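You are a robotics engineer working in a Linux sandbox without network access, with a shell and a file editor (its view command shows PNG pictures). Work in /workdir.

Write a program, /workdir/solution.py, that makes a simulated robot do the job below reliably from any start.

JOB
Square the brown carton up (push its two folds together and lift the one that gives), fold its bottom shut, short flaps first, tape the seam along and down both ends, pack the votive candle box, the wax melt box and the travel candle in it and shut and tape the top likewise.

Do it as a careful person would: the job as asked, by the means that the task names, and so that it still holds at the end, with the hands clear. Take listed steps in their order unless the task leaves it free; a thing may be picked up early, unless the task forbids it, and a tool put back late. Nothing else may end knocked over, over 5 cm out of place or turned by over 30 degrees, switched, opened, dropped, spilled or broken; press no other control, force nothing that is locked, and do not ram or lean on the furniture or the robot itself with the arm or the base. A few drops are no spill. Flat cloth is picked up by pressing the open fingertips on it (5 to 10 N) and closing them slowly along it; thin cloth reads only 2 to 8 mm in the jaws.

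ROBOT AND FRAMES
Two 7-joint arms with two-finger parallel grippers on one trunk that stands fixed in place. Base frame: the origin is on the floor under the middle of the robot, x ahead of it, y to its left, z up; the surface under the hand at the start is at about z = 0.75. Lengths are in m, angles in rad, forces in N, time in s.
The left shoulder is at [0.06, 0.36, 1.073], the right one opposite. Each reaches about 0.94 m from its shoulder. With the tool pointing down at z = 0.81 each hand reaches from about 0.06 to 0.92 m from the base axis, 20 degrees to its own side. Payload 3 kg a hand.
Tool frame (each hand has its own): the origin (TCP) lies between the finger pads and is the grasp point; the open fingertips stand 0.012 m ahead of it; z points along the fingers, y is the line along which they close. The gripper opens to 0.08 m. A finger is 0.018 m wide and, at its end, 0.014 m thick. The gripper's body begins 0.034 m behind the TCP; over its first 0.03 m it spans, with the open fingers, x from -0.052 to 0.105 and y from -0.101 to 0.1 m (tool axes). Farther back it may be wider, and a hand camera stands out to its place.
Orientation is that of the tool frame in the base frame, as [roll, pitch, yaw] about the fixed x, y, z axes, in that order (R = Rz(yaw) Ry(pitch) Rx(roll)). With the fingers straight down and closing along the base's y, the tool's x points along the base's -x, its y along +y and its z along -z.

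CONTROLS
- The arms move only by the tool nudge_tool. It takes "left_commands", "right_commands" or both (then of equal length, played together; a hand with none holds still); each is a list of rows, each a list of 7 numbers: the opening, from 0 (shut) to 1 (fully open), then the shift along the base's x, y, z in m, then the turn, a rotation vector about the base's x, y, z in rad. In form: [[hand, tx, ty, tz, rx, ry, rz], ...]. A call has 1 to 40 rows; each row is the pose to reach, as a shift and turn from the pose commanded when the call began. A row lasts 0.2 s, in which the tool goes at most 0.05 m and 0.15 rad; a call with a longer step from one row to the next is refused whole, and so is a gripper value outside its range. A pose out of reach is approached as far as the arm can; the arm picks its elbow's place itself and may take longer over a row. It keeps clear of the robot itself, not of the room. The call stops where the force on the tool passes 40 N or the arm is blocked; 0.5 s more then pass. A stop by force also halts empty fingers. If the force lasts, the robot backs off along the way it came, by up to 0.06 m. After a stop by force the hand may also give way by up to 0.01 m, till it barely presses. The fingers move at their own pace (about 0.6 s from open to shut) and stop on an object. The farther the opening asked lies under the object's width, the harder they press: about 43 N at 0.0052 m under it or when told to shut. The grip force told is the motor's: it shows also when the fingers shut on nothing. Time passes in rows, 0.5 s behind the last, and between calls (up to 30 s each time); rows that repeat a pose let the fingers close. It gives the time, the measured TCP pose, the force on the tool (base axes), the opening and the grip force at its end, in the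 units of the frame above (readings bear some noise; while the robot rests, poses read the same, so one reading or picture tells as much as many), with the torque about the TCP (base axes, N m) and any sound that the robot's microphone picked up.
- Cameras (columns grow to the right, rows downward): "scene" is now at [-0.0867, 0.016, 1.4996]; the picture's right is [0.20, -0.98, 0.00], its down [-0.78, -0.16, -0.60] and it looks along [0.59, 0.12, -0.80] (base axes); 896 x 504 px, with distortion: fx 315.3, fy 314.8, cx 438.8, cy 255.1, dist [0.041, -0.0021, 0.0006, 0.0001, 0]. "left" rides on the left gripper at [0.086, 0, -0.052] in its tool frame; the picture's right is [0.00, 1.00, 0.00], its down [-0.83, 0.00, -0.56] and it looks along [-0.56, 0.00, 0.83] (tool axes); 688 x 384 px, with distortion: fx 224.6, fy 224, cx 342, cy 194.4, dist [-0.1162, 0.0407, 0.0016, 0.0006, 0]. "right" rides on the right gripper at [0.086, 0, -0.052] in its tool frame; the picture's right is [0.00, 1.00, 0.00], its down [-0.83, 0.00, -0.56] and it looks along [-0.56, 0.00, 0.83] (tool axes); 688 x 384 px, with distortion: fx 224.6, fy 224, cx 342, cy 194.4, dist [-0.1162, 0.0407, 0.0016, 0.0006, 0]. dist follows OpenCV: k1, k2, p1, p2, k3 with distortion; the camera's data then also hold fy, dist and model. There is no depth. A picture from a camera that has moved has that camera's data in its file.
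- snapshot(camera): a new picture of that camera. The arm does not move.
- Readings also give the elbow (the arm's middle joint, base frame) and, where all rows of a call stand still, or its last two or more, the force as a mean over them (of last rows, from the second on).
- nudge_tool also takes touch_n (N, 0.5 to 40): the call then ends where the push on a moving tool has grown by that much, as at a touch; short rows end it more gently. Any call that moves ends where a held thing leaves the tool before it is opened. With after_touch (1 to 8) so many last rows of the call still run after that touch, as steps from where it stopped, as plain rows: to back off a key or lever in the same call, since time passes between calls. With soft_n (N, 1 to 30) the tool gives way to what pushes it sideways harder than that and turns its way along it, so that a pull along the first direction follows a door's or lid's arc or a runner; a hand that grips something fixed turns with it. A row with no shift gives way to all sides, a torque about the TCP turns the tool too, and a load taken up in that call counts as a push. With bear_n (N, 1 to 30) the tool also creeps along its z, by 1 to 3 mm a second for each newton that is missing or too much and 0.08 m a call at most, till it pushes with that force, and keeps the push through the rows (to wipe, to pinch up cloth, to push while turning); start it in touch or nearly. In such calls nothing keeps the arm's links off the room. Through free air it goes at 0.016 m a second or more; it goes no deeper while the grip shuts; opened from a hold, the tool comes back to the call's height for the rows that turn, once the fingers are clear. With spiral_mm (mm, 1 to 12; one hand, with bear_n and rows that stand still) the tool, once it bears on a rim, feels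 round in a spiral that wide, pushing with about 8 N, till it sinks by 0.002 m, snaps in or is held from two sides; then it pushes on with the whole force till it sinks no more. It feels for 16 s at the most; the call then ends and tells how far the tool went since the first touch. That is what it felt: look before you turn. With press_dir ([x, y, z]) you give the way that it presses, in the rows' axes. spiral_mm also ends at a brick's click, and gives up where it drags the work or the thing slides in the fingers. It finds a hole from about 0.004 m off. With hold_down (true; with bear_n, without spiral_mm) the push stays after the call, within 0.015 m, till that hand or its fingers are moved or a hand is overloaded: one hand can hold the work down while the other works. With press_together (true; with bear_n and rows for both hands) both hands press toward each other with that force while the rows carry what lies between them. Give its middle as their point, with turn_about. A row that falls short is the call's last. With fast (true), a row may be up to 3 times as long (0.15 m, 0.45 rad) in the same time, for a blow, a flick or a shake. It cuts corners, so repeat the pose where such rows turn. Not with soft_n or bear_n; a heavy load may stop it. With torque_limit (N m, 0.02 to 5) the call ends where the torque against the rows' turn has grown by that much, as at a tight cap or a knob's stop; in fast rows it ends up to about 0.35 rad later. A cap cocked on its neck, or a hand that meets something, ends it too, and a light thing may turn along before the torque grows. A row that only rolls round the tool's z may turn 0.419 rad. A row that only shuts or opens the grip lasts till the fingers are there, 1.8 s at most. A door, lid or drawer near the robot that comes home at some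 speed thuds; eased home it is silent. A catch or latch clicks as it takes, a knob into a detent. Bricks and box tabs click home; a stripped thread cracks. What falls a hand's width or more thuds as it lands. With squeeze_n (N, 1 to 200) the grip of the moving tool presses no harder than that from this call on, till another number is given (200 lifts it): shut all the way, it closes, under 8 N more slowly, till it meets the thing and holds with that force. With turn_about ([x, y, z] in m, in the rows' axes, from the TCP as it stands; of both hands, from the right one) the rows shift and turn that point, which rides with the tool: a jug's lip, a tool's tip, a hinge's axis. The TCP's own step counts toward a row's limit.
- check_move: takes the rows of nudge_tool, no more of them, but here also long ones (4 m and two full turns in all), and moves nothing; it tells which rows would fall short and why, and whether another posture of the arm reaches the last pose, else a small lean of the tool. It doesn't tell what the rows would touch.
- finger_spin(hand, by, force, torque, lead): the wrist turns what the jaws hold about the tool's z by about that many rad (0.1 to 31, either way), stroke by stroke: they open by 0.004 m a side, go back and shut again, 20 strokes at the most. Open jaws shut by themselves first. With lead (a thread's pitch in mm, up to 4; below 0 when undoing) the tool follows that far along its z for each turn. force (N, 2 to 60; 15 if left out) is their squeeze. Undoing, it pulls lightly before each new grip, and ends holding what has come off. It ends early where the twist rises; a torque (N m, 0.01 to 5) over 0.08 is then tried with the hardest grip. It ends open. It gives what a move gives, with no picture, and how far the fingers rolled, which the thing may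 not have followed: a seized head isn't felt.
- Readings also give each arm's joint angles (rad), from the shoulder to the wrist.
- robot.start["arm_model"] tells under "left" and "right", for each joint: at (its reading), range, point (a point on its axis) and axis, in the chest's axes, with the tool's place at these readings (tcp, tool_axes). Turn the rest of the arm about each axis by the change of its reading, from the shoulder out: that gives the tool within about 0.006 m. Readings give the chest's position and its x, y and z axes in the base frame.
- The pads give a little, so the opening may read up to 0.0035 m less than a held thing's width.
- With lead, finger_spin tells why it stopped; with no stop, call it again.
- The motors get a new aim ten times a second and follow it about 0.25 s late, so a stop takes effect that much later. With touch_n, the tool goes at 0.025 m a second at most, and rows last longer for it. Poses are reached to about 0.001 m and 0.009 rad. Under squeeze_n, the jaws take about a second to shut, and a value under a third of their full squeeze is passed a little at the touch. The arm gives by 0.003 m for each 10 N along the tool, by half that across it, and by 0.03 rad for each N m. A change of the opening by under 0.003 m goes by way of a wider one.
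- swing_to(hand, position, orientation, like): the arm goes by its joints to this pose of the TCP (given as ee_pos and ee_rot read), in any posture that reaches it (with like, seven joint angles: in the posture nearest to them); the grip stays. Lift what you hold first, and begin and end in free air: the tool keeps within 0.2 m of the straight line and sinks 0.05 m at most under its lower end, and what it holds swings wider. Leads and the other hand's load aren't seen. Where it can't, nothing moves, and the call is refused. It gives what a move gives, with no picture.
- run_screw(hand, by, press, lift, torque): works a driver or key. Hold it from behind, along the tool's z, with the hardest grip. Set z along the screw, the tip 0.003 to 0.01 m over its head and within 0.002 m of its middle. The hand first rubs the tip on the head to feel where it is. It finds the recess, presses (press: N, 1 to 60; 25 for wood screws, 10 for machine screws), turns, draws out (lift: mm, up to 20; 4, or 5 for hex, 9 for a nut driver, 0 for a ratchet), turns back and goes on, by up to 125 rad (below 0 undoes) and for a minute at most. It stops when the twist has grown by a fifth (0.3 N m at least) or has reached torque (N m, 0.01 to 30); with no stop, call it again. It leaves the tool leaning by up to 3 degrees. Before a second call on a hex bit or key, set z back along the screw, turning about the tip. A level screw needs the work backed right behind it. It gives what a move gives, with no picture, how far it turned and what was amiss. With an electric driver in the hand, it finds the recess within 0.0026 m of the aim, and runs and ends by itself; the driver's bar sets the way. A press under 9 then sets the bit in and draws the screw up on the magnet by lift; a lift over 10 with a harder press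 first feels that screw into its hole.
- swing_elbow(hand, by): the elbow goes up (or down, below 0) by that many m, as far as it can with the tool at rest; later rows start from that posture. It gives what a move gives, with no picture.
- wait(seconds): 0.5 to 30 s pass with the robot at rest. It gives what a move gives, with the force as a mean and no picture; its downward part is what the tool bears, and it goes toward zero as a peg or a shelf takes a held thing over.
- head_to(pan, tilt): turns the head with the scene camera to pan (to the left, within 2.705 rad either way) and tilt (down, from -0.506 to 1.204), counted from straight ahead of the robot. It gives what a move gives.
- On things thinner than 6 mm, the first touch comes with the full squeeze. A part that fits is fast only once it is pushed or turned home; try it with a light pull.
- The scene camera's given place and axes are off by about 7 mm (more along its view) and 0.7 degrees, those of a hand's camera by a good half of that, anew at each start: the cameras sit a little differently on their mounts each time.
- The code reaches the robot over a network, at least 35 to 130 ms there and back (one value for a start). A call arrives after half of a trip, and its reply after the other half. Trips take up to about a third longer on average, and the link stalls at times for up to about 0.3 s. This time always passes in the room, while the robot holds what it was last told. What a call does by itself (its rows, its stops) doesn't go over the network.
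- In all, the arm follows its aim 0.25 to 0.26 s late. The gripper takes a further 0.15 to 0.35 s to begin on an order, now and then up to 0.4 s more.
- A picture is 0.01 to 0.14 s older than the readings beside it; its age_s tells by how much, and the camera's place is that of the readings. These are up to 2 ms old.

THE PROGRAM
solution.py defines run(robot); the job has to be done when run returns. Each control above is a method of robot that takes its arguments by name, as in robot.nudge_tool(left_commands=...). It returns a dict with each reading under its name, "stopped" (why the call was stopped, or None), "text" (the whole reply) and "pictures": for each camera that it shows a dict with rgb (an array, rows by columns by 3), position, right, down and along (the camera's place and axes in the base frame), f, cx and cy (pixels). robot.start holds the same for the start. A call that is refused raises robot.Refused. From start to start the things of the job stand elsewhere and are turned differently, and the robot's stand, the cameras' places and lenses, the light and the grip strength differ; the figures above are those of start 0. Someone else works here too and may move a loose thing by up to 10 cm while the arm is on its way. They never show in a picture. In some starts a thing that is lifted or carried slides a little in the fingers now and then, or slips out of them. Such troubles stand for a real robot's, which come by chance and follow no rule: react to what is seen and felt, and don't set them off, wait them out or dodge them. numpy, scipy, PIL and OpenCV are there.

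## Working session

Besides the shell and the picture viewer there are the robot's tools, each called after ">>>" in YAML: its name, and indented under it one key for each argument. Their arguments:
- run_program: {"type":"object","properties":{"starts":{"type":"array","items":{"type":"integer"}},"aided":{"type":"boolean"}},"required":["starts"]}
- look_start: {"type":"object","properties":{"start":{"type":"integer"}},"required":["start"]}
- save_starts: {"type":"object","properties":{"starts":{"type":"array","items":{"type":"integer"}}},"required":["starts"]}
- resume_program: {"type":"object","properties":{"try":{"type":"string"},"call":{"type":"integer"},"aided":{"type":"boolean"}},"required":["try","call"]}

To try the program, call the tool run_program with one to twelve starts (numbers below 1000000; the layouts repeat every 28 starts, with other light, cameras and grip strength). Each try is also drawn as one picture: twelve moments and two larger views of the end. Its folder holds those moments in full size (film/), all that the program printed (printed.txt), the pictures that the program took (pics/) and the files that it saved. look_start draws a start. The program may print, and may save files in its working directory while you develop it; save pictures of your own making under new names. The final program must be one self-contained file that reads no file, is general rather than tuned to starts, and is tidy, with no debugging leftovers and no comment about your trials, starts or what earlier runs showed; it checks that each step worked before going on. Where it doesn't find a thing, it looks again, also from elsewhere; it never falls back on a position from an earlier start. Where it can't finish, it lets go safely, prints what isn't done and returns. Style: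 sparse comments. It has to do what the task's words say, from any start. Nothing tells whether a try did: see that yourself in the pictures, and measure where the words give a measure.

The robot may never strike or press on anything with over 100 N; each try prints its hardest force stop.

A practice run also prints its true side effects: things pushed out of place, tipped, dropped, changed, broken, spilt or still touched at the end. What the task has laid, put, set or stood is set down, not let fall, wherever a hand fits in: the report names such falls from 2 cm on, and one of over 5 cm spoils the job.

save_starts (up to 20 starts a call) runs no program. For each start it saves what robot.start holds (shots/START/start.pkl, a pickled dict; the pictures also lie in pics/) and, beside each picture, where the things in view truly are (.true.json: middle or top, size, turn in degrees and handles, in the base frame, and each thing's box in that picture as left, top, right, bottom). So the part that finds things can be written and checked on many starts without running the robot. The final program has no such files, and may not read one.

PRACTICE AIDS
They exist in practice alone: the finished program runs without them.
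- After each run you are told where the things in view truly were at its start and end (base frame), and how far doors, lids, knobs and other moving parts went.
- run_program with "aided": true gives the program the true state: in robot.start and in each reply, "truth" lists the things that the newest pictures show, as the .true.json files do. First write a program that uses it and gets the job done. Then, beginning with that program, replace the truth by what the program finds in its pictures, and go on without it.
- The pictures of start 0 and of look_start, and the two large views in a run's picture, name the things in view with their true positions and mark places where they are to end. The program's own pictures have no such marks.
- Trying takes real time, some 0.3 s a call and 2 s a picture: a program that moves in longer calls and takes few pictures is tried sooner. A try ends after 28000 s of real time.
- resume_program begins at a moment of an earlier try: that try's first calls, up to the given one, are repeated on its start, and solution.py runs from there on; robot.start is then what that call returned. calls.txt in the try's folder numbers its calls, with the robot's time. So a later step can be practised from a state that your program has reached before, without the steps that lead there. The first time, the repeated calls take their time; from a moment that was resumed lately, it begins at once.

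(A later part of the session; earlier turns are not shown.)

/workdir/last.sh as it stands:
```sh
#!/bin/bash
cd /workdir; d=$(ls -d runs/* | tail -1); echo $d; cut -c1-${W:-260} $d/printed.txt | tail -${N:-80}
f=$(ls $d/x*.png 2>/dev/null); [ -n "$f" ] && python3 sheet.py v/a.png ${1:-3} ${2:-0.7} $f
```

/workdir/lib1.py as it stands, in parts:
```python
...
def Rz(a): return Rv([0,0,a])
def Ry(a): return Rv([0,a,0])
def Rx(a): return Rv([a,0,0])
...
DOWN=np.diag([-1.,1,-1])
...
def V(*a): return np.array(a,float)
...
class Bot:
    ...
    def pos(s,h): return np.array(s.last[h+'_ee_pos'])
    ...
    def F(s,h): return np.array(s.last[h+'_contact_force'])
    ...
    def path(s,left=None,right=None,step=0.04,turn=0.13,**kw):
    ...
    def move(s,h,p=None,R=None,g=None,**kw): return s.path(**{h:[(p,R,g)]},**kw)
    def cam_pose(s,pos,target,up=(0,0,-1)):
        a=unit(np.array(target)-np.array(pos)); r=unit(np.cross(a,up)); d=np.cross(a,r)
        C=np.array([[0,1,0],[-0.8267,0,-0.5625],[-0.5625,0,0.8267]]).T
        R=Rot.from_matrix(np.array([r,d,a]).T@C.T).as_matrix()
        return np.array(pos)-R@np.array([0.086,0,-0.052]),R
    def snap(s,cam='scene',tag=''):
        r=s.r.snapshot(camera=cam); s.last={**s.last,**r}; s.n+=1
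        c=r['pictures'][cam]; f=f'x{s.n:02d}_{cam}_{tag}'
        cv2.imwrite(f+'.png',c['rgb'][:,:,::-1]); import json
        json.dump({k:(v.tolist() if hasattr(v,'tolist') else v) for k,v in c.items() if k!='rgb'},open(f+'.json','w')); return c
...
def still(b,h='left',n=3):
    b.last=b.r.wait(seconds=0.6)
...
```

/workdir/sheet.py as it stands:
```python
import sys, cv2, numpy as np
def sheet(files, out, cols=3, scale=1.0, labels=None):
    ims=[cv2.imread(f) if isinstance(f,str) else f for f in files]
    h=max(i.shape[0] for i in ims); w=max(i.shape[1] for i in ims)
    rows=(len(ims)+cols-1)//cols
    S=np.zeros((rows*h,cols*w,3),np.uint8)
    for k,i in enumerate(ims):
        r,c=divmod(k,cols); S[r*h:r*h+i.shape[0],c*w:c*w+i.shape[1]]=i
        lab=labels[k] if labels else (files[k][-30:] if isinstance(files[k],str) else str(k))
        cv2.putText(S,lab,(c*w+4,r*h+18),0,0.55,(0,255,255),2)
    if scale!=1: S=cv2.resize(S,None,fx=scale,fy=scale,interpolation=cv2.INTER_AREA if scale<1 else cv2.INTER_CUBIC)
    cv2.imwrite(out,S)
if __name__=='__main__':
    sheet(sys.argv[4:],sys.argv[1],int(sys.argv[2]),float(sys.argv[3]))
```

View /workdir/v/a.png

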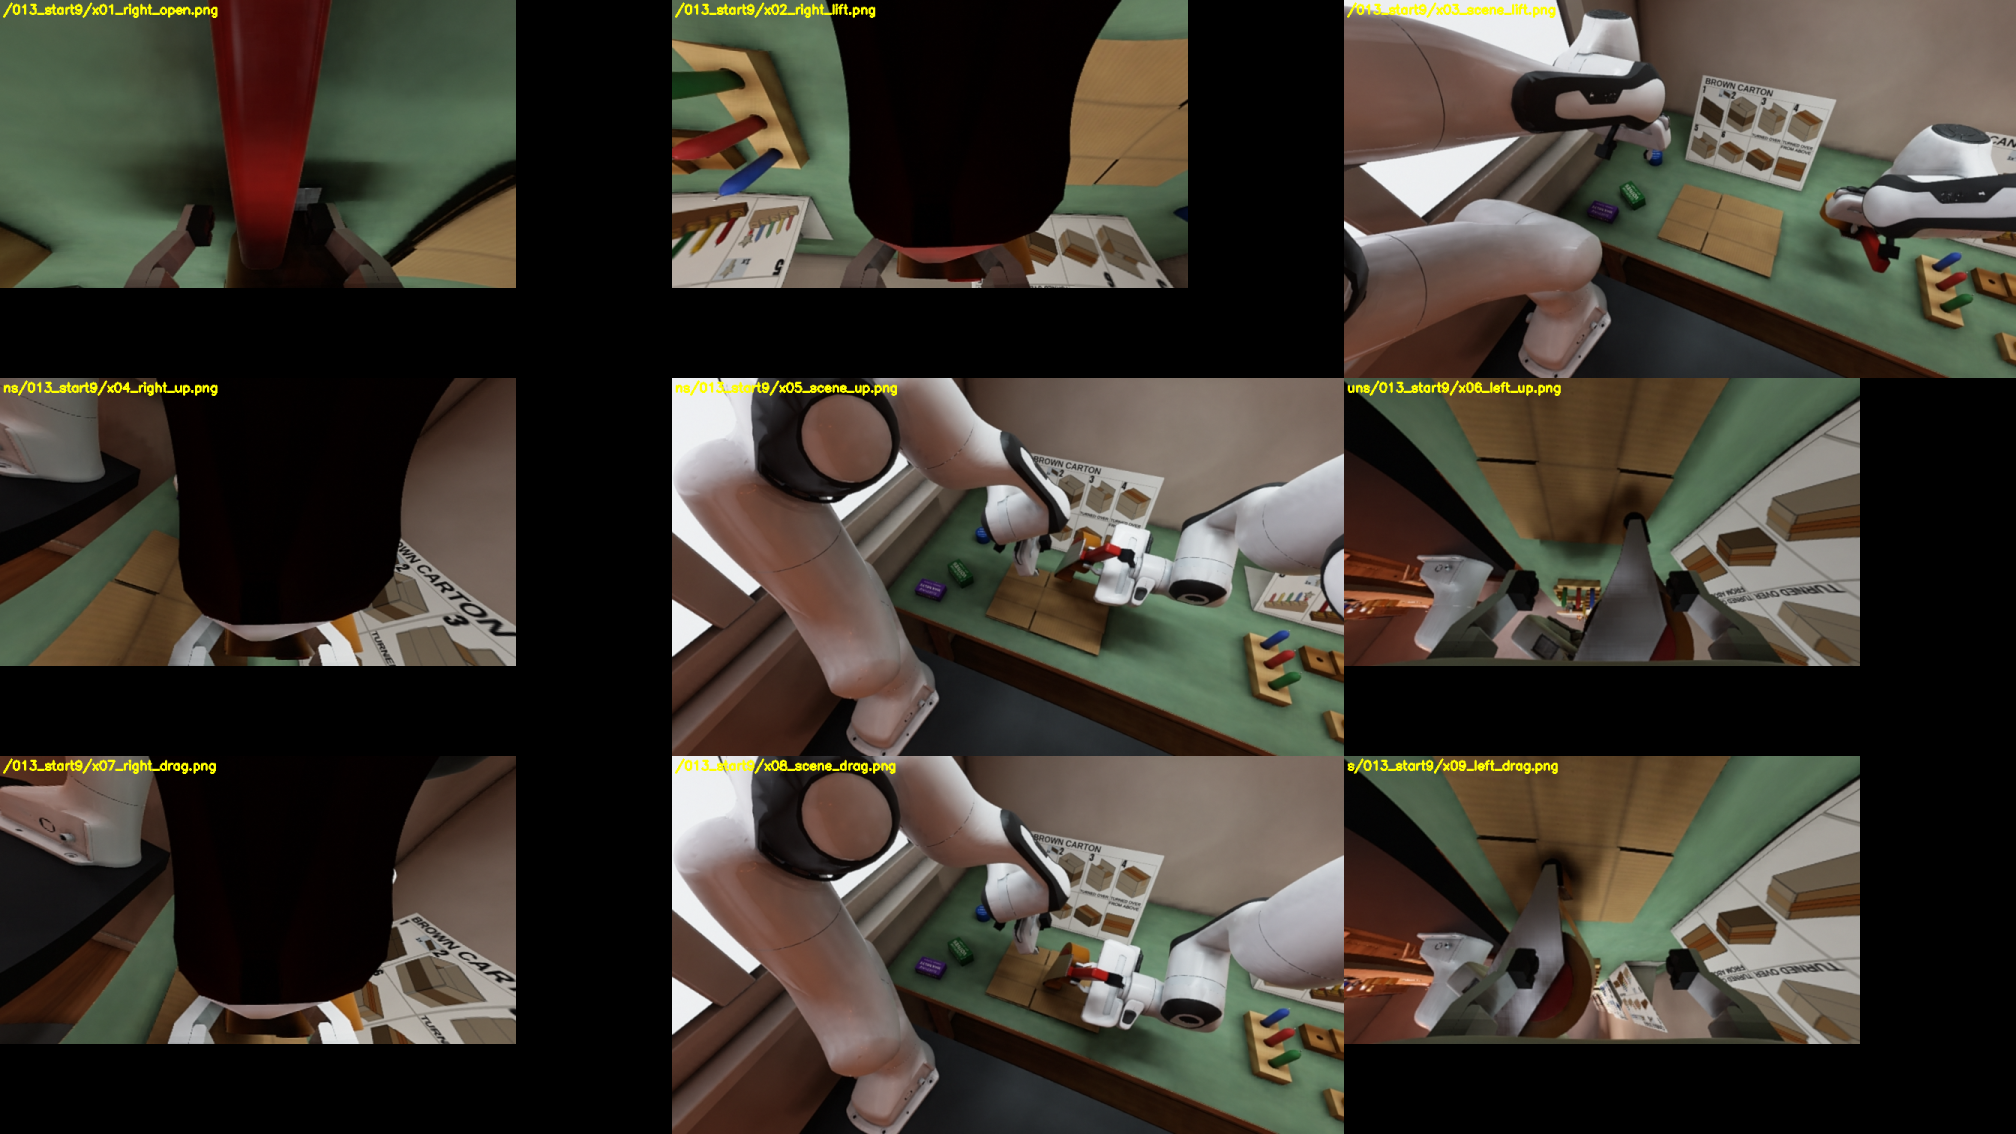

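```bash
cd /workdir; cat lib1.py > solution.py; cat >> solution.py <<'E'
def run(robot):
    b=Bot(robot)
    T=b.T(); g=T['red tape gun']; yaw=g['yaw']*D; G=Rz(yaw)
    hp=V(*g['handles'][0]); ug=-0.175
    p=hp+G[:,0]*(ug+0.238); R=G@DOWN
    b.path(right=[(b.p['right']*[1,1,0]+[0,0,1.0],),(p+[0,0,0.15],R,0.7),(p,)],step=0.045)
    o=[]
    def s(): o.append((round(b.last['t'],1),b.last['right_grip_width'],b.last['right_grip_force']))
    b.move('right',g=0); s(); still(b); s(); b.last=robot.wait(seconds=2); s()
    b.move('right',g=0,squeeze_n=100); s(); still(b); s()
    b.move('right',g=0,squeeze_n=200); s(); 
    b.move('right',p+[0,0,0.05],step=0.005); s(); still(b); s()
    print(o,b.last['right_torque'],b.F('right'),b.T()['red tape gun']['tilt'])
E
```

```text
(no output)
```

>>> run_program:
  starts: [0,9,37,65]
  aided: true

```text
start 0: the program ran to its end; ended at 15 s after 9 calls; force stops 0; side effects: pa gun is still touched; picture: runs/014_start0/film.png
truly, at the start (base frame, m): votive candle box middle [0.505, 0.366, 0.77], turned 33.0 degrees; brown carton inside top [0.488, 0.113, 0.823], turned -104.0 degrees; wax melt box middle [0.345, 0.382, 0.764], turned 22.0 degrees; travel candle middle [0.616, 0.303, 0.77], turned -166.0 degrees; brown carton back wall middle [0.495, -0.033, 0.761], turned to 178.0 degrees (shut 90.0, open 0.0); brown carton back top flap middle [0.576, -0.054, 0.761], turned to 0.0 degrees (shut 90.0, open 0.0); brown carton back bottom flap middle [0.414, -0.012, 0.761], turned to 0.0 degrees (shut 90.0, open 0.0); brown carton left wall middle [0.537, 0.132, 0.758], turned to 2.0 degrees (shut 90.0, open 0.0); brown carton front top flap middle [0.61, 0.082, 0.752], turned to 0.0 degrees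 (shut 90.0, open 0.0); brown carton left top flap middle [0.614, 0.112, 0.758], turned to 0.0 degrees (shut 90.0, open 0.0); brown carton front bottom flap middle [0.448, 0.123, 0.752], turned to 0.0 degrees (shut 90.0, open 0.0); carton leaflet middle [0.758, 0.035, 0.883], turned -92.0 degrees; brown carton left bottom flap middle [0.459, 0.151, 0.758], turned to 0.0 degrees (shut 90.0, open 0.0); red tape gun middle [0.439, -0.211, 0.779], turned -1.0 degrees
truly, at the end (base frame, m): votive candle box middle [0.505, 0.366, 0.77], turned 33.0 degrees; brown carton inside top [0.488, 0.113, 0.823], turned -104.0 degrees; wax melt box middle [0.345, 0.382, 0.764], turned 22.0 degrees; travel candle middle [0.616, 0.303, 0.77], turned -166.0 degrees; red tape gun middle [0.439, -0.211, 0.829], turned -1.0 degrees; brown carton right wall middle [0.487, -0.062, 0.754], turned to 2.0 degrees (shut 90.0, open 0.0); brown carton right bottom flap middle [0.41, -0.043, 0.754], turned to -0.0 degrees (shut 90.0, open 0.0); brown carton back wall middle [0.495, -0.033, 0.761], turned to 178.0 degrees (shut 90.0, open 0.0); brown carton back bottom flap middle [0.414, -0.012, 0.761], turned to 0.0 degrees (shut 90.0, open 0.0); advent candle middle [0.395, -0.465, 0.808], turned 90.0 degrees; advent candle middle [0.45, -0.465, 0.808], turned 90.0 degrees; candle block middle [0.45, -0.465, 0.765], turned -90.0 degrees; brown carton back top flap middle [0.576, -0.054, 0.761], turned to 0.0 degrees (shut 90.0, open 0.0); advent candle middle [0.505, -0.465, 0.808], turned 90.0 degrees; brown carton front bottom flap middle [0.448, 0.123, 0.752], turned to 0.0 degrees (shut 90.0, open 0.0); brown carton front top flap middle [0.61, 0.082, 0.752], turned to 0.0 degrees (shut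 90.0, open 0.0)
truly, parts that move: brown carton back wall turns from 90 (shut) to 0 (open) degrees: 178 at the start, 178 to 178 on the way, 178 at the end; brown carton back top flap turns from 90 (shut) to 0 (open) degrees: 0 at the start, 0 to 0 on the way, 0 at the end; brown carton back bottom flap turns from 90 (shut) to 0 (open) degrees: 0 at the start, 0 to 0 on the way, 0 at the end; brown carton left wall turns from 90 (shut) to 0 (open) degrees: 2 at the start, 2 to 2 on the way, 2 at the end; brown carton front top flap turns from 90 (shut) to 0 (open) degrees: 0 at the start, 0 to 0 on the way, 0 at the end; brown carton left top flap turns from 90 (shut) to 0 (open) degrees: 0 at the start, 0 to 0 on the way, 0 at the end; brown carton front bottom flap turns from 90 (shut) to 0 (open) degrees: 0 at the start, 0 to 0 on the way, 0 at the end; brown carton left bottom flap turns from 90 (shut) to 0 (open) degrees: 0 at the start, 0 to 0 on the way, 0 at the end
[(4.7, 0.0218, 43.0), (5.8, 0.0218, 42.7), (8.4, 0.0218, 42.9), (9.1, 0.0218, 42.6), (10.3, 0.0218, 43.3), (11.0, 0.0218, 42.8), (13.6, 0.0218, 43.2), (14.7, 0.0218, 43.1)] [-0.06, 0.21, 0.01] [-0.9 -0.4 -4.2] 0

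start 9: the program ran to its end; ended at 16 s after 9 calls; force stops 0; side effects: pa gun is still touched; picture: runs/014_start9/film.png
truly, at the start (base frame, m): brown carton middle [0.44, 0.16, 0.752], turned -90.0 degrees; votive candle box middle [0.43, 0.395, 0.77], turned 58.0 degrees; brown carton inside top [0.398, 0.16, 0.823], turned -90.0 degrees; wax melt box middle [0.338, 0.453, 0.764], turned 93.0 degrees; travel candle middle [0.626, 0.402, 0.77], turned 110.0 degrees; brown carton back wall middle [0.44, 0.02, 0.761], turned to 178.0 degrees (shut 90.0, open 0.0); brown carton back top flap middle [0.524, 0.02, 0.761], turned to 0.0 degrees (shut 90.0, open 0.0); brown carton front top flap middle [0.524, 0.16, 0.752], turned to 0.0 degrees (shut 90.0, open 0.0); brown carton left wall middle [0.44, 0.19, 0.758], turned to 2.0 degrees (shut 90.0, open 0.0); brown carton left top flap middle [0.52, 0.19, 0.758], turned to 0.0 degrees (shut 90.0, open 0.0); brown carton back bottom flap middle [0.356, 0.02, 0.761], turned to 0.0 degrees (shut 90.0, open 0.0); brown carton front bottom flap middle [0.356, 0.16, 0.752], turned to 0.0 degrees (shut 90.0, open 0.0); brown carton left bottom flap middle [0.36, 0.19, 0.758], turned to 0.0 degrees (shut 90.0, open 0.0); carton leaflet middle [0.769, 0.09, 0.883], turned -90.0 degrees; red tape gun middle [0.459, -0.213, 0.779], turned 5.0 degrees
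truly, at the end (base frame, m): brown carton middle [0.44, 0.16, 0.752], turned -90.0 degrees; votive candle box middle [0.43, 0.395, 0.77], turned 58.0 degrees; brown carton inside top [0.398, 0.16, 0.823], turned -90.0 degrees; wax melt box middle [0.338, 0.453, 0.764], turned 93.0 degrees; travel candle middle [0.626, 0.402, 0.77], turned 110.0 degrees; red tape gun middle [0.459, -0.213, 0.828], turned 5.0 degrees; advent candle middle [0.45, -0.465, 0.808], turned 90.0 degrees; brown carton right wall middle [0.44, -0.01, 0.754], turned to 2.0 degrees (shut 90.0, open 0.0); advent candle middle [0.395, -0.465, 0.808], turned 90.0 degrees; candle block middle [0.45, -0.465, 0.765], turned -90.0 degrees; advent candle middle [0.505, -0.465, 0.808], turned 90.0 degrees; brown carton right bottom flap middle [0.36, -0.01, 0.754], turned to -0.0 degrees (shut 90.0, open 0.0); brown carton right top flap middle [0.52, -0.01, 0.754], turned to -0.0 degrees (shut 90.0, open 0.0); brown carton back wall middle [0.44, 0.02, 0.761], turned to 178.0 degrees (shut 90.0, open 0.0); brown carton back bottom flap middle [0.356, 0.02, 0.761], turned to 0.0 degrees (shut 90.0, open 0.0); brown carton back top flap middle [0.524, 0.02, 0.761], turned to 0.0 degrees (shut 90.0, open 0.0)
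truly, parts that move: brown carton back wall turns from 90 (shut) to 0 (open) degrees: 178 at the start, 178 to 178 on the way, 178 at the end; brown carton back top flap turns from 90 (shut) to 0 (open) degrees: 0 at the start, 0 to 0 on the way, 0 at the end; brown carton front top flap turns from 90 (shut) to 0 (open) degrees: 0 at the start, 0 to 0 on the way, 0 at the end; brown carton left wall turns from 90 (shut) to 0 (open) degrees: 2 at the start, 2 to 2 on the way, 2 at the end; brown carton left top flap turns from 90 (shut) to 0 (open) degrees: 0 at the start, 0 to 0 on the way, 0 at the end; brown carton back bottom flap turns from 90 (shut) to 0 (open) degrees: 0 at the start, 0 to 0 on the way, 0 at the end; brown carton front bottom flap turns from 90 (shut) to 0 (open) degrees: 0 at the start, 0 to 0 on the way, 0 at the end; brown carton left bottom flap turns from 90 (shut) to 0 (open) degrees: 0 at the start, 0 to 0 on the way, 0 at the end
[(5.3, 0.0221, 19.7), (6.5, 0.0221, 19.7), (9.1, 0.0221, 20.2), (9.9, 0.0221, 20.0), (11.1, 0.0221, 20.1), (11.9, 0.0221, 20.0), (14.5, 0.0221, 20.1), (15.7, 0.0221, 19.6)] [-0.07, 0.22, -0.01] [ 0.3  0.2 -4.5] 0

start 37: the program ran to its end; ended at 16 s after 9 calls; force stops 0; side effects: pa gun is still touched; picture: runs/014_start37/film.png
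truly, at the start (base frame, m): brown carton middle [0.44, 0.16, 0.752], turned -90.0 degrees; votive candle box middle [0.43, 0.395, 0.77], turned 58.0 degrees; brown carton inside top [0.398, 0.16, 0.823], turned -90.0 degrees; wax melt box middle [0.338, 0.453, 0.764], turned 93.0 degrees; travel candle middle [0.626, 0.402, 0.77], turned 110.0 degrees; brown carton back wall middle [0.44, 0.02, 0.761], turned to 178.0 degrees (shut 90.0, open 0.0); brown carton back top flap middle [0.524, 0.02, 0.761], turned to 0.0 degrees (shut 90.0, open 0.0); brown carton front top flap middle [0.524, 0.16, 0.752], turned to 0.0 degrees (shut 90.0, open 0.0); brown carton left wall middle [0.44, 0.19, 0.758], turned to 2.0 degrees (shut 90.0, open 0.0); brown carton left top flap middle [0.52, 0.19, 0.758], turned to 0.0 degrees (shut 90.0, open 0.0); brown carton back bottom flap middle [0.356, 0.02, 0.761], turned to 0.0 degrees (shut 90.0, open 0.0); brown carton front bottom flap middle [0.356, 0.16, 0.752], turned to 0.0 degrees (shut 90.0, open 0.0); brown carton left bottom flap middle [0.36, 0.19, 0.758], turned to 0.0 degrees (shut 90.0, open 0.0); carton leaflet middle [0.769, 0.09, 0.883], turned -90.0 degrees; red tape gun middle [0.459, -0.213, 0.779], turned 5.0 degrees
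truly, at the end (base frame, m): brown carton middle [0.44, 0.16, 0.752], turned -90.0 degrees; votive candle box middle [0.43, 0.395, 0.77], turned 58.0 degrees; brown carton inside top [0.398, 0.16, 0.823], turned -90.0 degrees; wax melt box middle [0.338, 0.453, 0.764], turned 93.0 degrees; travel candle middle [0.626, 0.402, 0.77], turned 110.0 degrees; red tape gun middle [0.458, -0.213, 0.828], turned 5.0 degrees; advent candle middle [0.45, -0.465, 0.808], turned 90.0 degrees; brown carton right wall middle [0.44, -0.01, 0.754], turned to 2.0 degrees (shut 90.0, open 0.0); advent candle middle [0.395, -0.465, 0.808], turned 90.0 degrees; candle block middle [0.45, -0.465, 0.765], turned -90.0 degrees; brown carton right bottom flap middle [0.36, -0.01, 0.754], turned to -0.0 degrees (shut 90.0, open 0.0); advent candle middle [0.505, -0.465, 0.808], turned 90.0 degrees; brown carton right top flap middle [0.52, -0.01, 0.754], turned to -0.0 degrees (shut 90.0, open 0.0); brown carton back wall middle [0.44, 0.02, 0.761], turned to 178.0 degrees (shut 90.0, open 0.0); brown carton back bottom flap middle [0.356, 0.02, 0.761], turned to 0.0 degrees (shut 90.0, open 0.0); brown carton back top flap middle [0.524, 0.02, 0.761], turned to 0.0 degrees (shut 90.0, open 0.0)
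truly, parts that move: brown carton back wall turns from 90 (shut) to 0 (open) degrees: 178 at the start, 178 to 178 on the way, 178 at the end; brown carton back top flap turns from 90 (shut) to 0 (open) degrees: 0 at the start, 0 to 0 on the way, 0 at the end; brown carton front top flap turns from 90 (shut) to 0 (open) degrees: 0 at the start, 0 to 0 on the way, 0 at the end; brown carton left wall turns from 90 (shut) to 0 (open) degrees: 2 at the start, 2 to 2 on the way, 2 at the end; brown carton left top flap turns from 90 (shut) to 0 (open) degrees: 0 at the start, 0 to 0 on the way, 0 at the end; brown carton back bottom flap turns from 90 (shut) to 0 (open) degrees: 0 at the start, 0 to 0 on the way, 0 at the end; brown carton front bottom flap turns from 90 (shut) to 0 (open) degrees: 0 at the start, 0 to 0 on the way, 0 at the end; brown carton left bottom flap turns from 90 (shut) to 0 (open) degrees: 0 at the start, 0 to 0 on the way, 0 at the end
[(5.3, 0.0218, 37.1), (6.5, 0.0218, 36.9), (9.2, 0.0218, 37.4), (10.0, 0.0218, 36.9), (11.2, 0.0218, 37.0), (12.0, 0.0218, 36.9), (14.7, 0.0218, 36.6), (15.9, 0.0218, 37.0)] [-0.09, 0.22, 0.0] [-0.1 -0.2 -4.2] 0

start 65: the program ran to its end; ended at 15 s after 9 calls; force stops 0; side effects: pa gun is still touched; picture: runs/014_start65/film.png
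truly, at the start (base frame, m): brown carton middle [0.44, 0.16, 0.752], turned -90.0 degrees; votive candle box middle [0.43, 0.395, 0.77], turned 58.0 degrees; brown carton inside top [0.398, 0.16, 0.823], turned -90.0 degrees; wax melt box middle [0.338, 0.453, 0.764], turned 93.0 degrees; travel candle middle [0.626, 0.402, 0.77], turned 110.0 degrees; carton leaflet middle [0.769, 0.09, 0.883], turned -90.0 degrees; brown carton back top flap middle [0.524, 0.02, 0.761], turned to 0.0 degrees (shut 90.0, open 0.0); brown carton front top flap middle [0.524, 0.16, 0.752], turned to 0.0 degrees (shut 90.0, open 0.0); brown carton left top flap middle [0.52, 0.19, 0.758], turned to 0.0 degrees (shut 90.0, open 0.0); brown carton back wall middle [0.44, 0.02, 0.761], turned to 178.0 degrees (shut 90.0, open 0.0); brown carton left wall middle [0.44, 0.19, 0.758], turned to 2.0 degrees (shut 90.0, open 0.0); red tape gun middle [0.459, -0.213, 0.779], turned 5.0 degrees; brown carton back bottom flap middle [0.356, 0.02, 0.761], turned to 0.0 degrees (shut 90.0, open 0.0); brown carton front bottom flap middle [0.356, 0.16, 0.752], turned to 0.0 degrees (shut 90.0, open 0.0); brown carton left bottom flap middle [0.36, 0.19, 0.758], turned to 0.0 degrees (shut 90.0, open 0.0)
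truly, at the end (base frame, m): brown carton middle [0.44, 0.16, 0.752], turned -90.0 degrees; votive candle box middle [0.43, 0.395, 0.77], turned 58.0 degrees; brown carton inside top [0.398, 0.16, 0.823], turned -90.0 degrees; wax melt box middle [0.338, 0.453, 0.764], turned 93.0 degrees; travel candle middle [0.626, 0.402, 0.77], turned 110.0 degrees; red tape gun middle [0.458, -0.213, 0.829], turned 5.0 degrees; advent candle middle [0.45, -0.465, 0.808], turned 90.0 degrees; brown carton right wall middle [0.44, -0.01, 0.754], turned to 2.0 degrees (shut 90.0, open 0.0); advent candle middle [0.395, -0.465, 0.808], turned 90.0 degrees; candle block middle [0.45, -0.465, 0.765], turned -90.0 degrees; brown carton right bottom flap middle [0.36, -0.01, 0.754], turned to -0.0 degrees (shut 90.0, open 0.0); advent candle middle [0.505, -0.465, 0.808], turned 90.0 degrees; brown carton right top flap middle [0.52, -0.01, 0.754], turned to -0.0 degrees (shut 90.0, open 0.0); brown carton back wall middle [0.44, 0.02, 0.761], turned to 178.0 degrees (shut 90.0, open 0.0); brown carton back bottom flap middle [0.356, 0.02, 0.761], turned to 0.0 degrees (shut 90.0, open 0.0); brown carton back top flap middle [0.524, 0.02, 0.761], turned to 0.0 degrees (shut 90.0, open 0.0)
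truly, parts that move: brown carton back top flap turns from 90 (shut) to 0 (open) degrees: 0 at the start, 0 to 0 on the way, 0 at the end; brown carton front top flap turns from 90 (shut) to 0 (open) degrees: 0 at the start, 0 to 0 on the way, 0 at the end; brown carton left top flap turns from 90 (shut) to 0 (open) degrees: 0 at the start, 0 to 0 on the way, 0 at the end; brown carton back wall turns from 90 (shut) to 0 (open) degrees: 178 at the start, 178 to 178 on the way, 178 at the end; brown carton left wall turns from 90 (shut) to 0 (open) degrees: 2 at the start, 2 to 2 on the way, 2 at the end; brown carton back bottom flap turns from 90 (shut) to 0 (open) degrees: 0 at the start, 0 to 0 on the way, 0 at the end; brown carton front bottom flap turns from 90 (shut) to 0 (open) degrees: 0 at the start, 0 to 0 on the way, 0 at the end; brown carton left bottom flap turns from 90 (shut) to 0 (open) degrees: 0 at the start, 0 to 0 on the way, 0 at the end
[(5.1, 0.0221, 36.7), (6.2, 0.0221, 37.3), (8.8, 0.0221, 36.8), (9.5, 0.0221, 37.0), (10.6, 0.0221, 36.9), (11.4, 0.0221, 36.8), (13.9, 0.0221, 36.8), (15.1, 0.0221, 37.1)] [-0.08, 0.25, -0.01] [-0.4 -0.4 -4.8] 0
```

```bash
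cd /workdir; ls -la --time-style=full-iso runs/01[4-7]*/printed.txt
```

```text
-rw-r--r-- 1 agent agent 212 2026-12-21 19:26:17.625646623 +0000 runs/014_start0/printed.txt
-rw-r--r-- 1 agent agent 212 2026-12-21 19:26:25.129646882 +0000 runs/014_start37/printed.txt
-rw-r--r-- 1 agent agent 213 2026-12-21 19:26:23.645646831 +0000 runs/014_start65/printed.txt
-rw-r--r-- 1 agent agent 213 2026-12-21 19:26:19.897646702 +0000 runs/014_start9/printed.txt
```

```bash
cd /workdir; python3 - <<'E'
import cv2,numpy as np
a=cv2.imread('runs/013_start9/x09_left_drag.png')[40:384,150:550]; b=cv2.imread('runs/013_start9/x06_left_up.png')[40:384,200:600]
im=np.hstack([a,b]); im=np.clip((im/255.)**0.6*255,0,255).astype(np.uint8)
cv2.imwrite('v/a.png',cv2.resize(im,None,fx=2,fy=2,interpolation=cv2.INTER_CUBIC))
E
```

```text
(no output)
```

View /workdir/v/a.png

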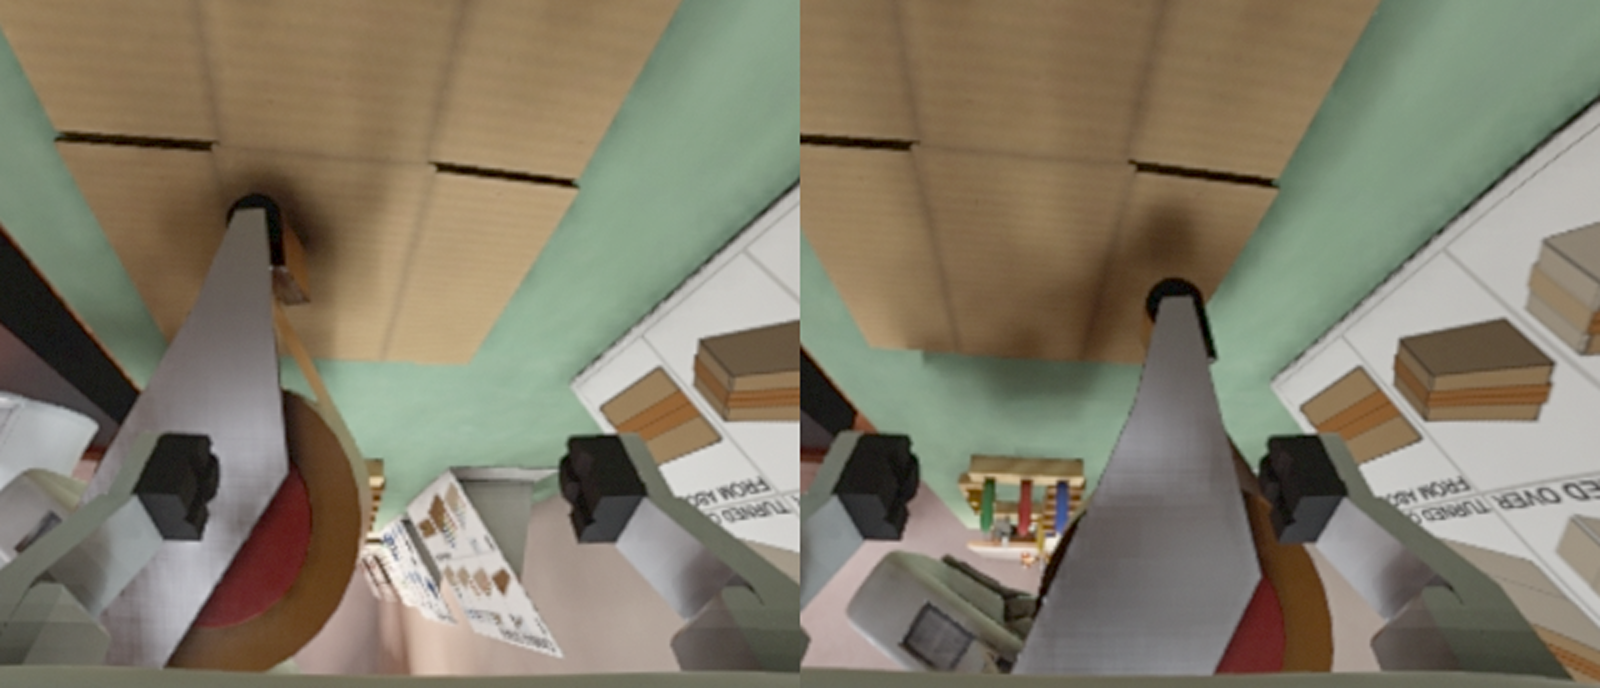

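```bash
cd /workdir; cat >> lib1.py <<'E'
UG=-0.174
def gpose(c,H):
    G=Ry(H*D)@Rx(np.pi/2); return V(*c)+G@V(UG,0.031,0),G@DOWN
def takegun(b):
    T=b.T(); g=T['red tape gun']; yaw=g['yaw']*D; G=Rz(yaw)
    hp=V(*g['handles'][0])
    p=hp+G[:,0]*(UG+0.238); R=G@DOWN
    b.path(right=[(p+[0,0,0.2],R,0.7),(p,)],step=0.04)
    b.move('right',g=0); b.move('right',p+[0,0,0.02],step=0.005); b.move('right',p+[0,0,0.15],step=0.015)
def ft(b,tag,h='right'): print(tag,b.pos(h),b.F(h),b.last[h+'_torque'],b.last[h+'_grip_width'])
def others(b):
    for t in b.last['truth']:
        if not any(k in t['name'] for k in('flap','wall','candle','melt','leaflet','inside')): print(t)
E
cat lib1.py > solution.py; cat >> solution.py <<'E'
def run(robot):
    b=Bot(robot)
    b.move('left',[0.36,0.33,1.05]); takegun(b)
    b.path(right=[gpose([0.55,-0.1,0.95],20),gpose([0.53,0.02,0.78],60)],step=0.025,turn=0.08)
    b.move('left',*b.cam_pose([0.46,0.22,0.90],[0.48,0.02,0.77]))
    ft(b,'pose')
    b.move('right',*gpose([0.53,0.02,0.765],60),touch_n=3,step=0.004); still(b)
    c=b.pos('right')-gpose([0,0,0],60)[0]; print(c); ft(b,'touch')
    b.move('right',b.p['right']-[0,0,0.003],step=0.002); still(b); ft(b,'press')
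    for k in range(4):
        b.move('right',b.p['right']-[0.025,0,0],step=0.005); still(b); ft(b,'drag')
    b.snap('scene','drag'); b.snap('left','drag'); others(b)
    b.move('right',b.p['right']+[-0.02,0,0.02],step=0.005); still(b); ft(b,'up'); b.snap('left','up')
    c=b.pos('right')-gpose([0,0,0],60)[0]
E
```

```text
(no output)
```

>>> run_program:
  starts: [37]
  aided: true

```text
start 37: the program ran to its end; ended at 40 s after 24 calls; force stops 0; side effects: pa gun is still touched; picture: runs/015_start37/film.png
truly, at the start (base frame, m): brown carton middle [0.44, 0.16, 0.752], turned -90.0 degrees; votive candle box middle [0.43, 0.395, 0.77], turned 58.0 degrees; brown carton inside top [0.398, 0.16, 0.823], turned -90.0 degrees; wax melt box middle [0.338, 0.453, 0.764], turned 93.0 degrees; travel candle middle [0.626, 0.402, 0.77], turned 110.0 degrees; brown carton back wall middle [0.44, 0.02, 0.761], turned to 178.0 degrees (shut 90.0, open 0.0); brown carton back top flap middle [0.524, 0.02, 0.761], turned to 0.0 degrees (shut 90.0, open 0.0); brown carton front top flap middle [0.524, 0.16, 0.752], turned to 0.0 degrees (shut 90.0, open 0.0); brown carton left wall middle [0.44, 0.19, 0.758], turned to 2.0 degrees (shut 90.0, open 0.0); brown carton left top flap middle [0.52, 0.19, 0.758], turned to 0.0 degrees (shut 90.0, open 0.0); brown carton back bottom flap middle [0.356, 0.02, 0.761], turned to 0.0 degrees (shut 90.0, open 0.0); brown carton front bottom flap middle [0.356, 0.16, 0.752], turned to 0.0 degrees (shut 90.0, open 0.0); brown carton left bottom flap middle [0.36, 0.19, 0.758], turned to 0.0 degrees (shut 90.0, open 0.0); carton leaflet middle [0.769, 0.09, 0.883], turned -90.0 degrees; red tape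 gun middle [0.459, -0.213, 0.779], turned 5.0 degrees
truly, at the end (base frame, m): votive candle box middle [0.43, 0.395, 0.77], turned 58.0 degrees; brown carton inside top [0.398, 0.16, 0.823], turned -90.0 degrees; wax melt box middle [0.338, 0.453, 0.764], turned 93.0 degrees; travel candle middle [0.626, 0.402, 0.77], turned 110.0 degrees; red tape gun middle [0.379, 0.021, 0.938], turned 0.0 degrees; brown carton left wall middle [0.44, 0.19, 0.758], turned to 2.0 degrees (shut 90.0, open 0.0); brown carton front top flap middle [0.524, 0.16, 0.752], turned to 0.0 degrees (shut 90.0, open 0.0); brown carton left top flap middle [0.52, 0.19, 0.758], turned to 0.0 degrees (shut 90.0, open 0.0); brown carton back wall middle [0.44, 0.02, 0.761], turned to 178.0 degrees (shut 90.0, open 0.0); brown carton back top flap middle [0.524, 0.02, 0.76], turned to 0.4 degrees (shut 90.0, open 0.0); brown carton front bottom flap middle [0.356, 0.16, 0.752], turned to -0.0 degrees (shut 90.0, open 0.0); brown carton left bottom flap middle [0.36, 0.19, 0.758], turned to 0.0 degrees (shut 90.0, open 0.0); brown carton back bottom flap middle [0.356, 0.02, 0.761], turned to 0.0 degrees (shut 90.0, open 0.0); carton leaflet middle [0.769, 0.09, 0.883], turned -90.0 degrees
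truly, parts that move: brown carton back wall turns from 90 (shut) to 0 (open) degrees: 178 at the start, 178 to 178 on the way, 178 at the end; brown carton back top flap turns from 90 (shut) to 0 (open) degrees: 0 at the start, 0 to 0.5 on the way, 0.4 at the end; brown carton front top flap turns from 90 (shut) to 0 (open) degrees: 0 at the start, 0 to 0 on the way, 0 at the end; brown carton left wall turns from 90 (shut) to 0 (open) degrees: 2 at the start, 2 to 2 on the way, 2 at the end; brown carton left top flap turns from 90 (shut) to 0 (open) degrees: 0 at the start, 0 to 0 on the way, 0 at the end; brown carton back bottom flap turns from 90 (shut) to 0 (open) degrees: 0 at the start, 0 to 0 on the way, 0 at the end; brown carton front bottom flap turns from 90 (shut) to 0 (open) degrees: 0 at the start, 0 to 0 on the way, -0 at the end; brown carton left bottom flap turns from 90 (shut) to 0 (open) degrees: 0 at the start, 0 to 0 on the way, 0 at the end
pose [0.4699 0.0201 0.9459] [ 0.2  0.7 -4.8] [-0.03, 0.17, -0.01] 0.0222
  STOP right in row 4 (right hand): the force on the tool changed by as much as  0.006 0.01 [0.4696 0.0198 0.9375] [-1.1  0.4 -2.3]
[0.53   0.0198 0.7713]
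touch [0.4698 0.0198 0.9375] [-0.1 -0.9 -2.7] [0.01, 0.09, 0.01] 0.0222
press [0.4699 0.02   0.9365] [-0.4 -0.5  2.9] [0.01, -0.08, -0.01] 0.0222
drag [0.4452 0.0201 0.9368] [ 0.2 -0.9  3.2] [0.07, -0.33, -0.06] 0.0222
drag [0.4202 0.0204 0.9369] [ 1.3 -1.2  2.4] [0.05, -0.38, -0.06] 0.0222
drag [0.3954 0.0201 0.9365] [ 0.8 -0.7  3.3] [0.02, -0.34, -0.02] 0.0222
drag [0.3699 0.0203 0.9367] [ 0.1 -0.3  4.5] [0.05, -0.42, -0.02] 0.0222
{'name': 'red tape gun', 'centre': [0.4, 0.021, 0.92], 'size': [0.307, 0.125, 0.058], 'yaw': 0.0, 'tilt': 90, 'foot_top_z': [0.757, 1.084], 'handles': [[0.337, 0.021, 0.991]]}
up [0.3496 0.0201 0.9545] [-0.7  0.4 -4.2] [0.0, 0.17, -0.04] 0.0222
```

```bash
cd /workdir; N=1 ./last.sh 2 1.1
```

```text
runs/015_start37
up [0.3496 0.0201 0.9545] [-0.7  0.4 -4.2] [0.0, 0.17, -0.04] 0.0222
```

View /workdir/v/a.png

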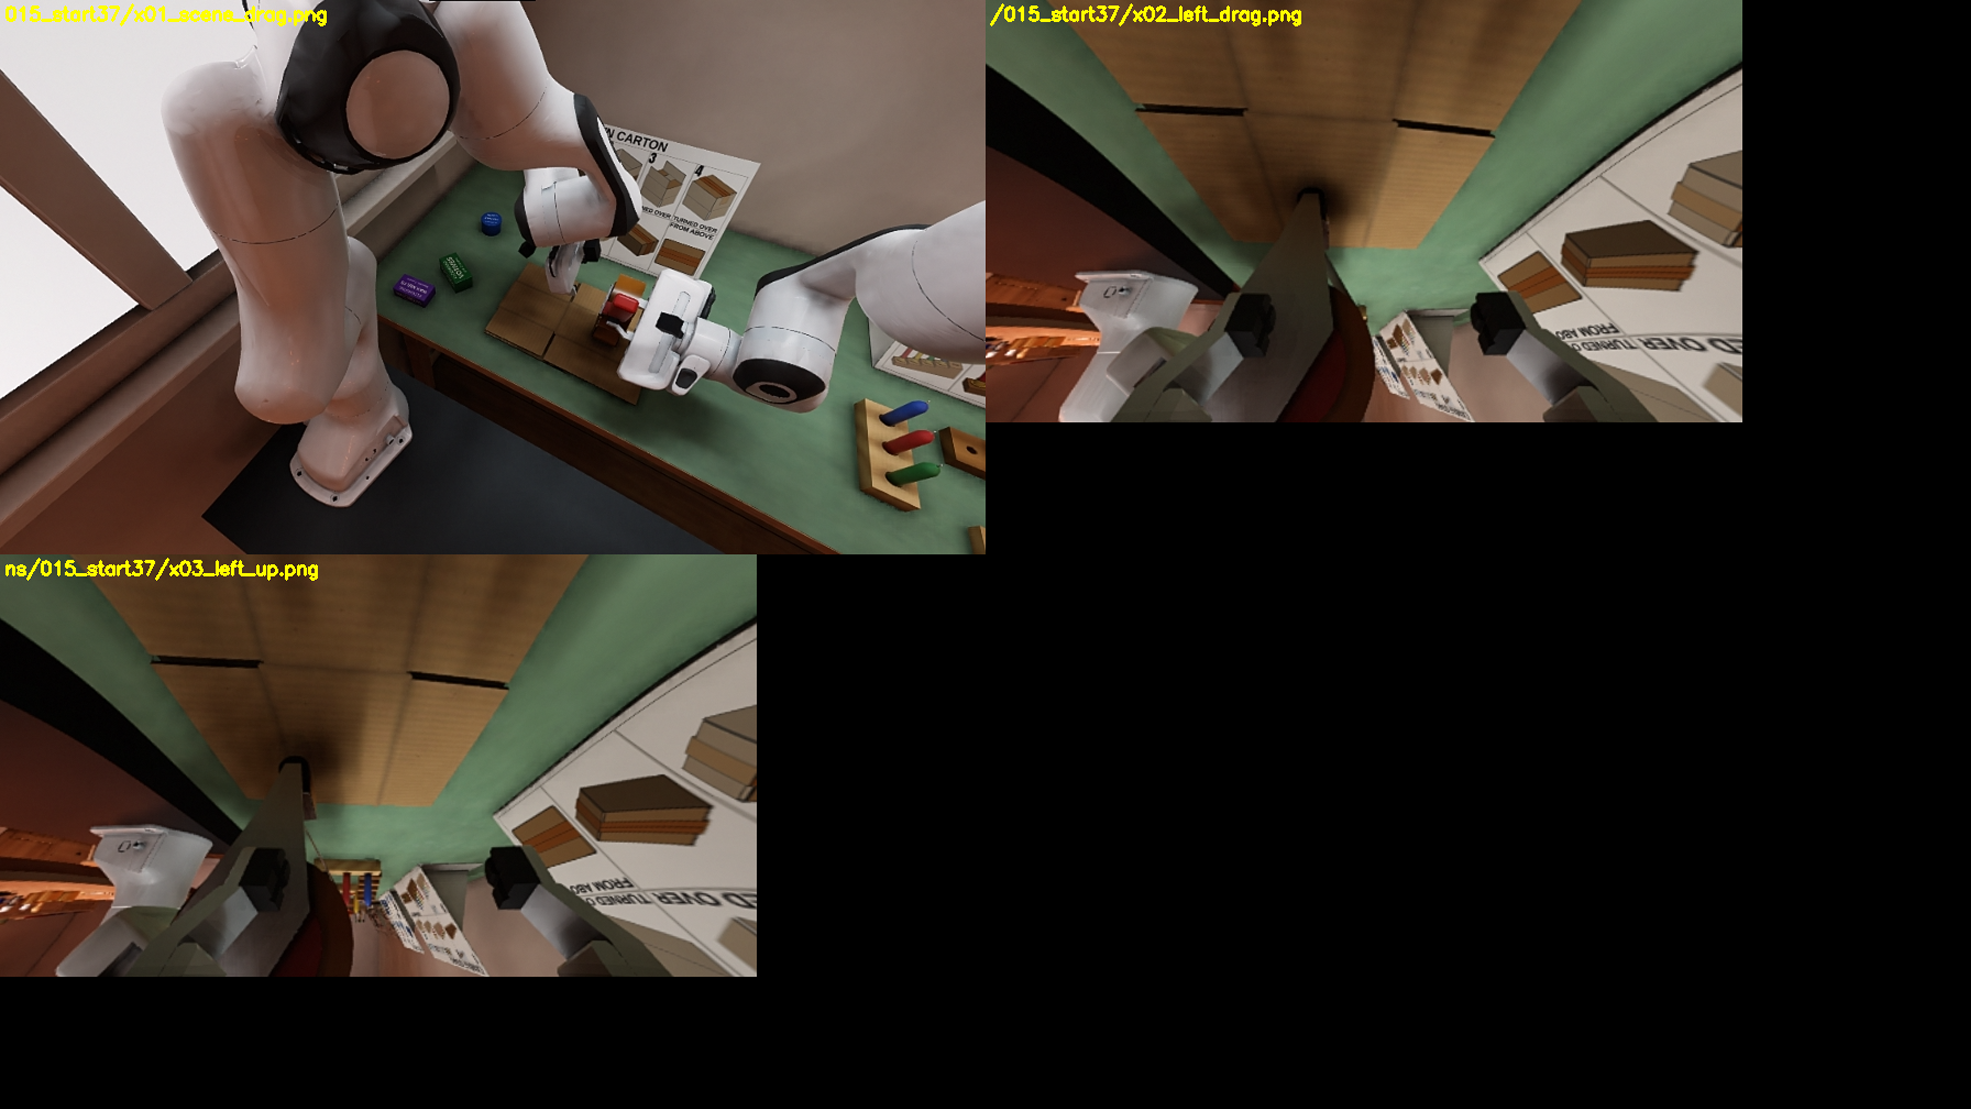

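```bash
cd /workdir; head -12 runs/015*/calls.txt; cat lib1.py > solution.py; cat >> solution.py <<'E'
def run(robot):
    b=Bot(robot)
    b.path(left=[b.cam_pose([0.44,0.33,0.93],[0.44,0.19,0.76])],right=[gpose([0.47,0.05,0.80],60)])
    for H,dz,yy in((60,0.003,0.19),(30,0.006,0.19),(90,0.007,0.19)):
        b.path(right=[gpose([0.465,yy,0.79],H),gpose([0.465,yy,0.776],H)],step=0.02,turn=0.08)
        b.move('right',*gpose([0.465,yy,0.76],H),touch_n=3,step=0.004); still(b); ft(b,'touch')
        b.move('right',b.p['right']-[0,0,dz],step=0.002); still(b); ft(b,'press')
        for k in range(3):
            b.move('right',b.p['right']-[0.025,0,0],step=0.005); still(b); ft(b,'drag')
        b.move('right',b.p['right']+[-0.01,0,0.025],step=0.005); still(b); ft(b,'up'); b.snap('left','up'); others(b)
E
```

```text
1 1.3 s nudge_tool
2 4.7 s nudge_tool
3 6.6 s nudge_tool
4 8.1 s nudge_tool
5 10.5 s nudge_tool
6 17.3 s nudge_tool
7 20.3 s nudge_tool
8 21.8 s nudge_tool
9 23.0 s wait
10 24.0 s nudge_tool
11 25.2 s wait
12 26.9 s nudge_tool
```

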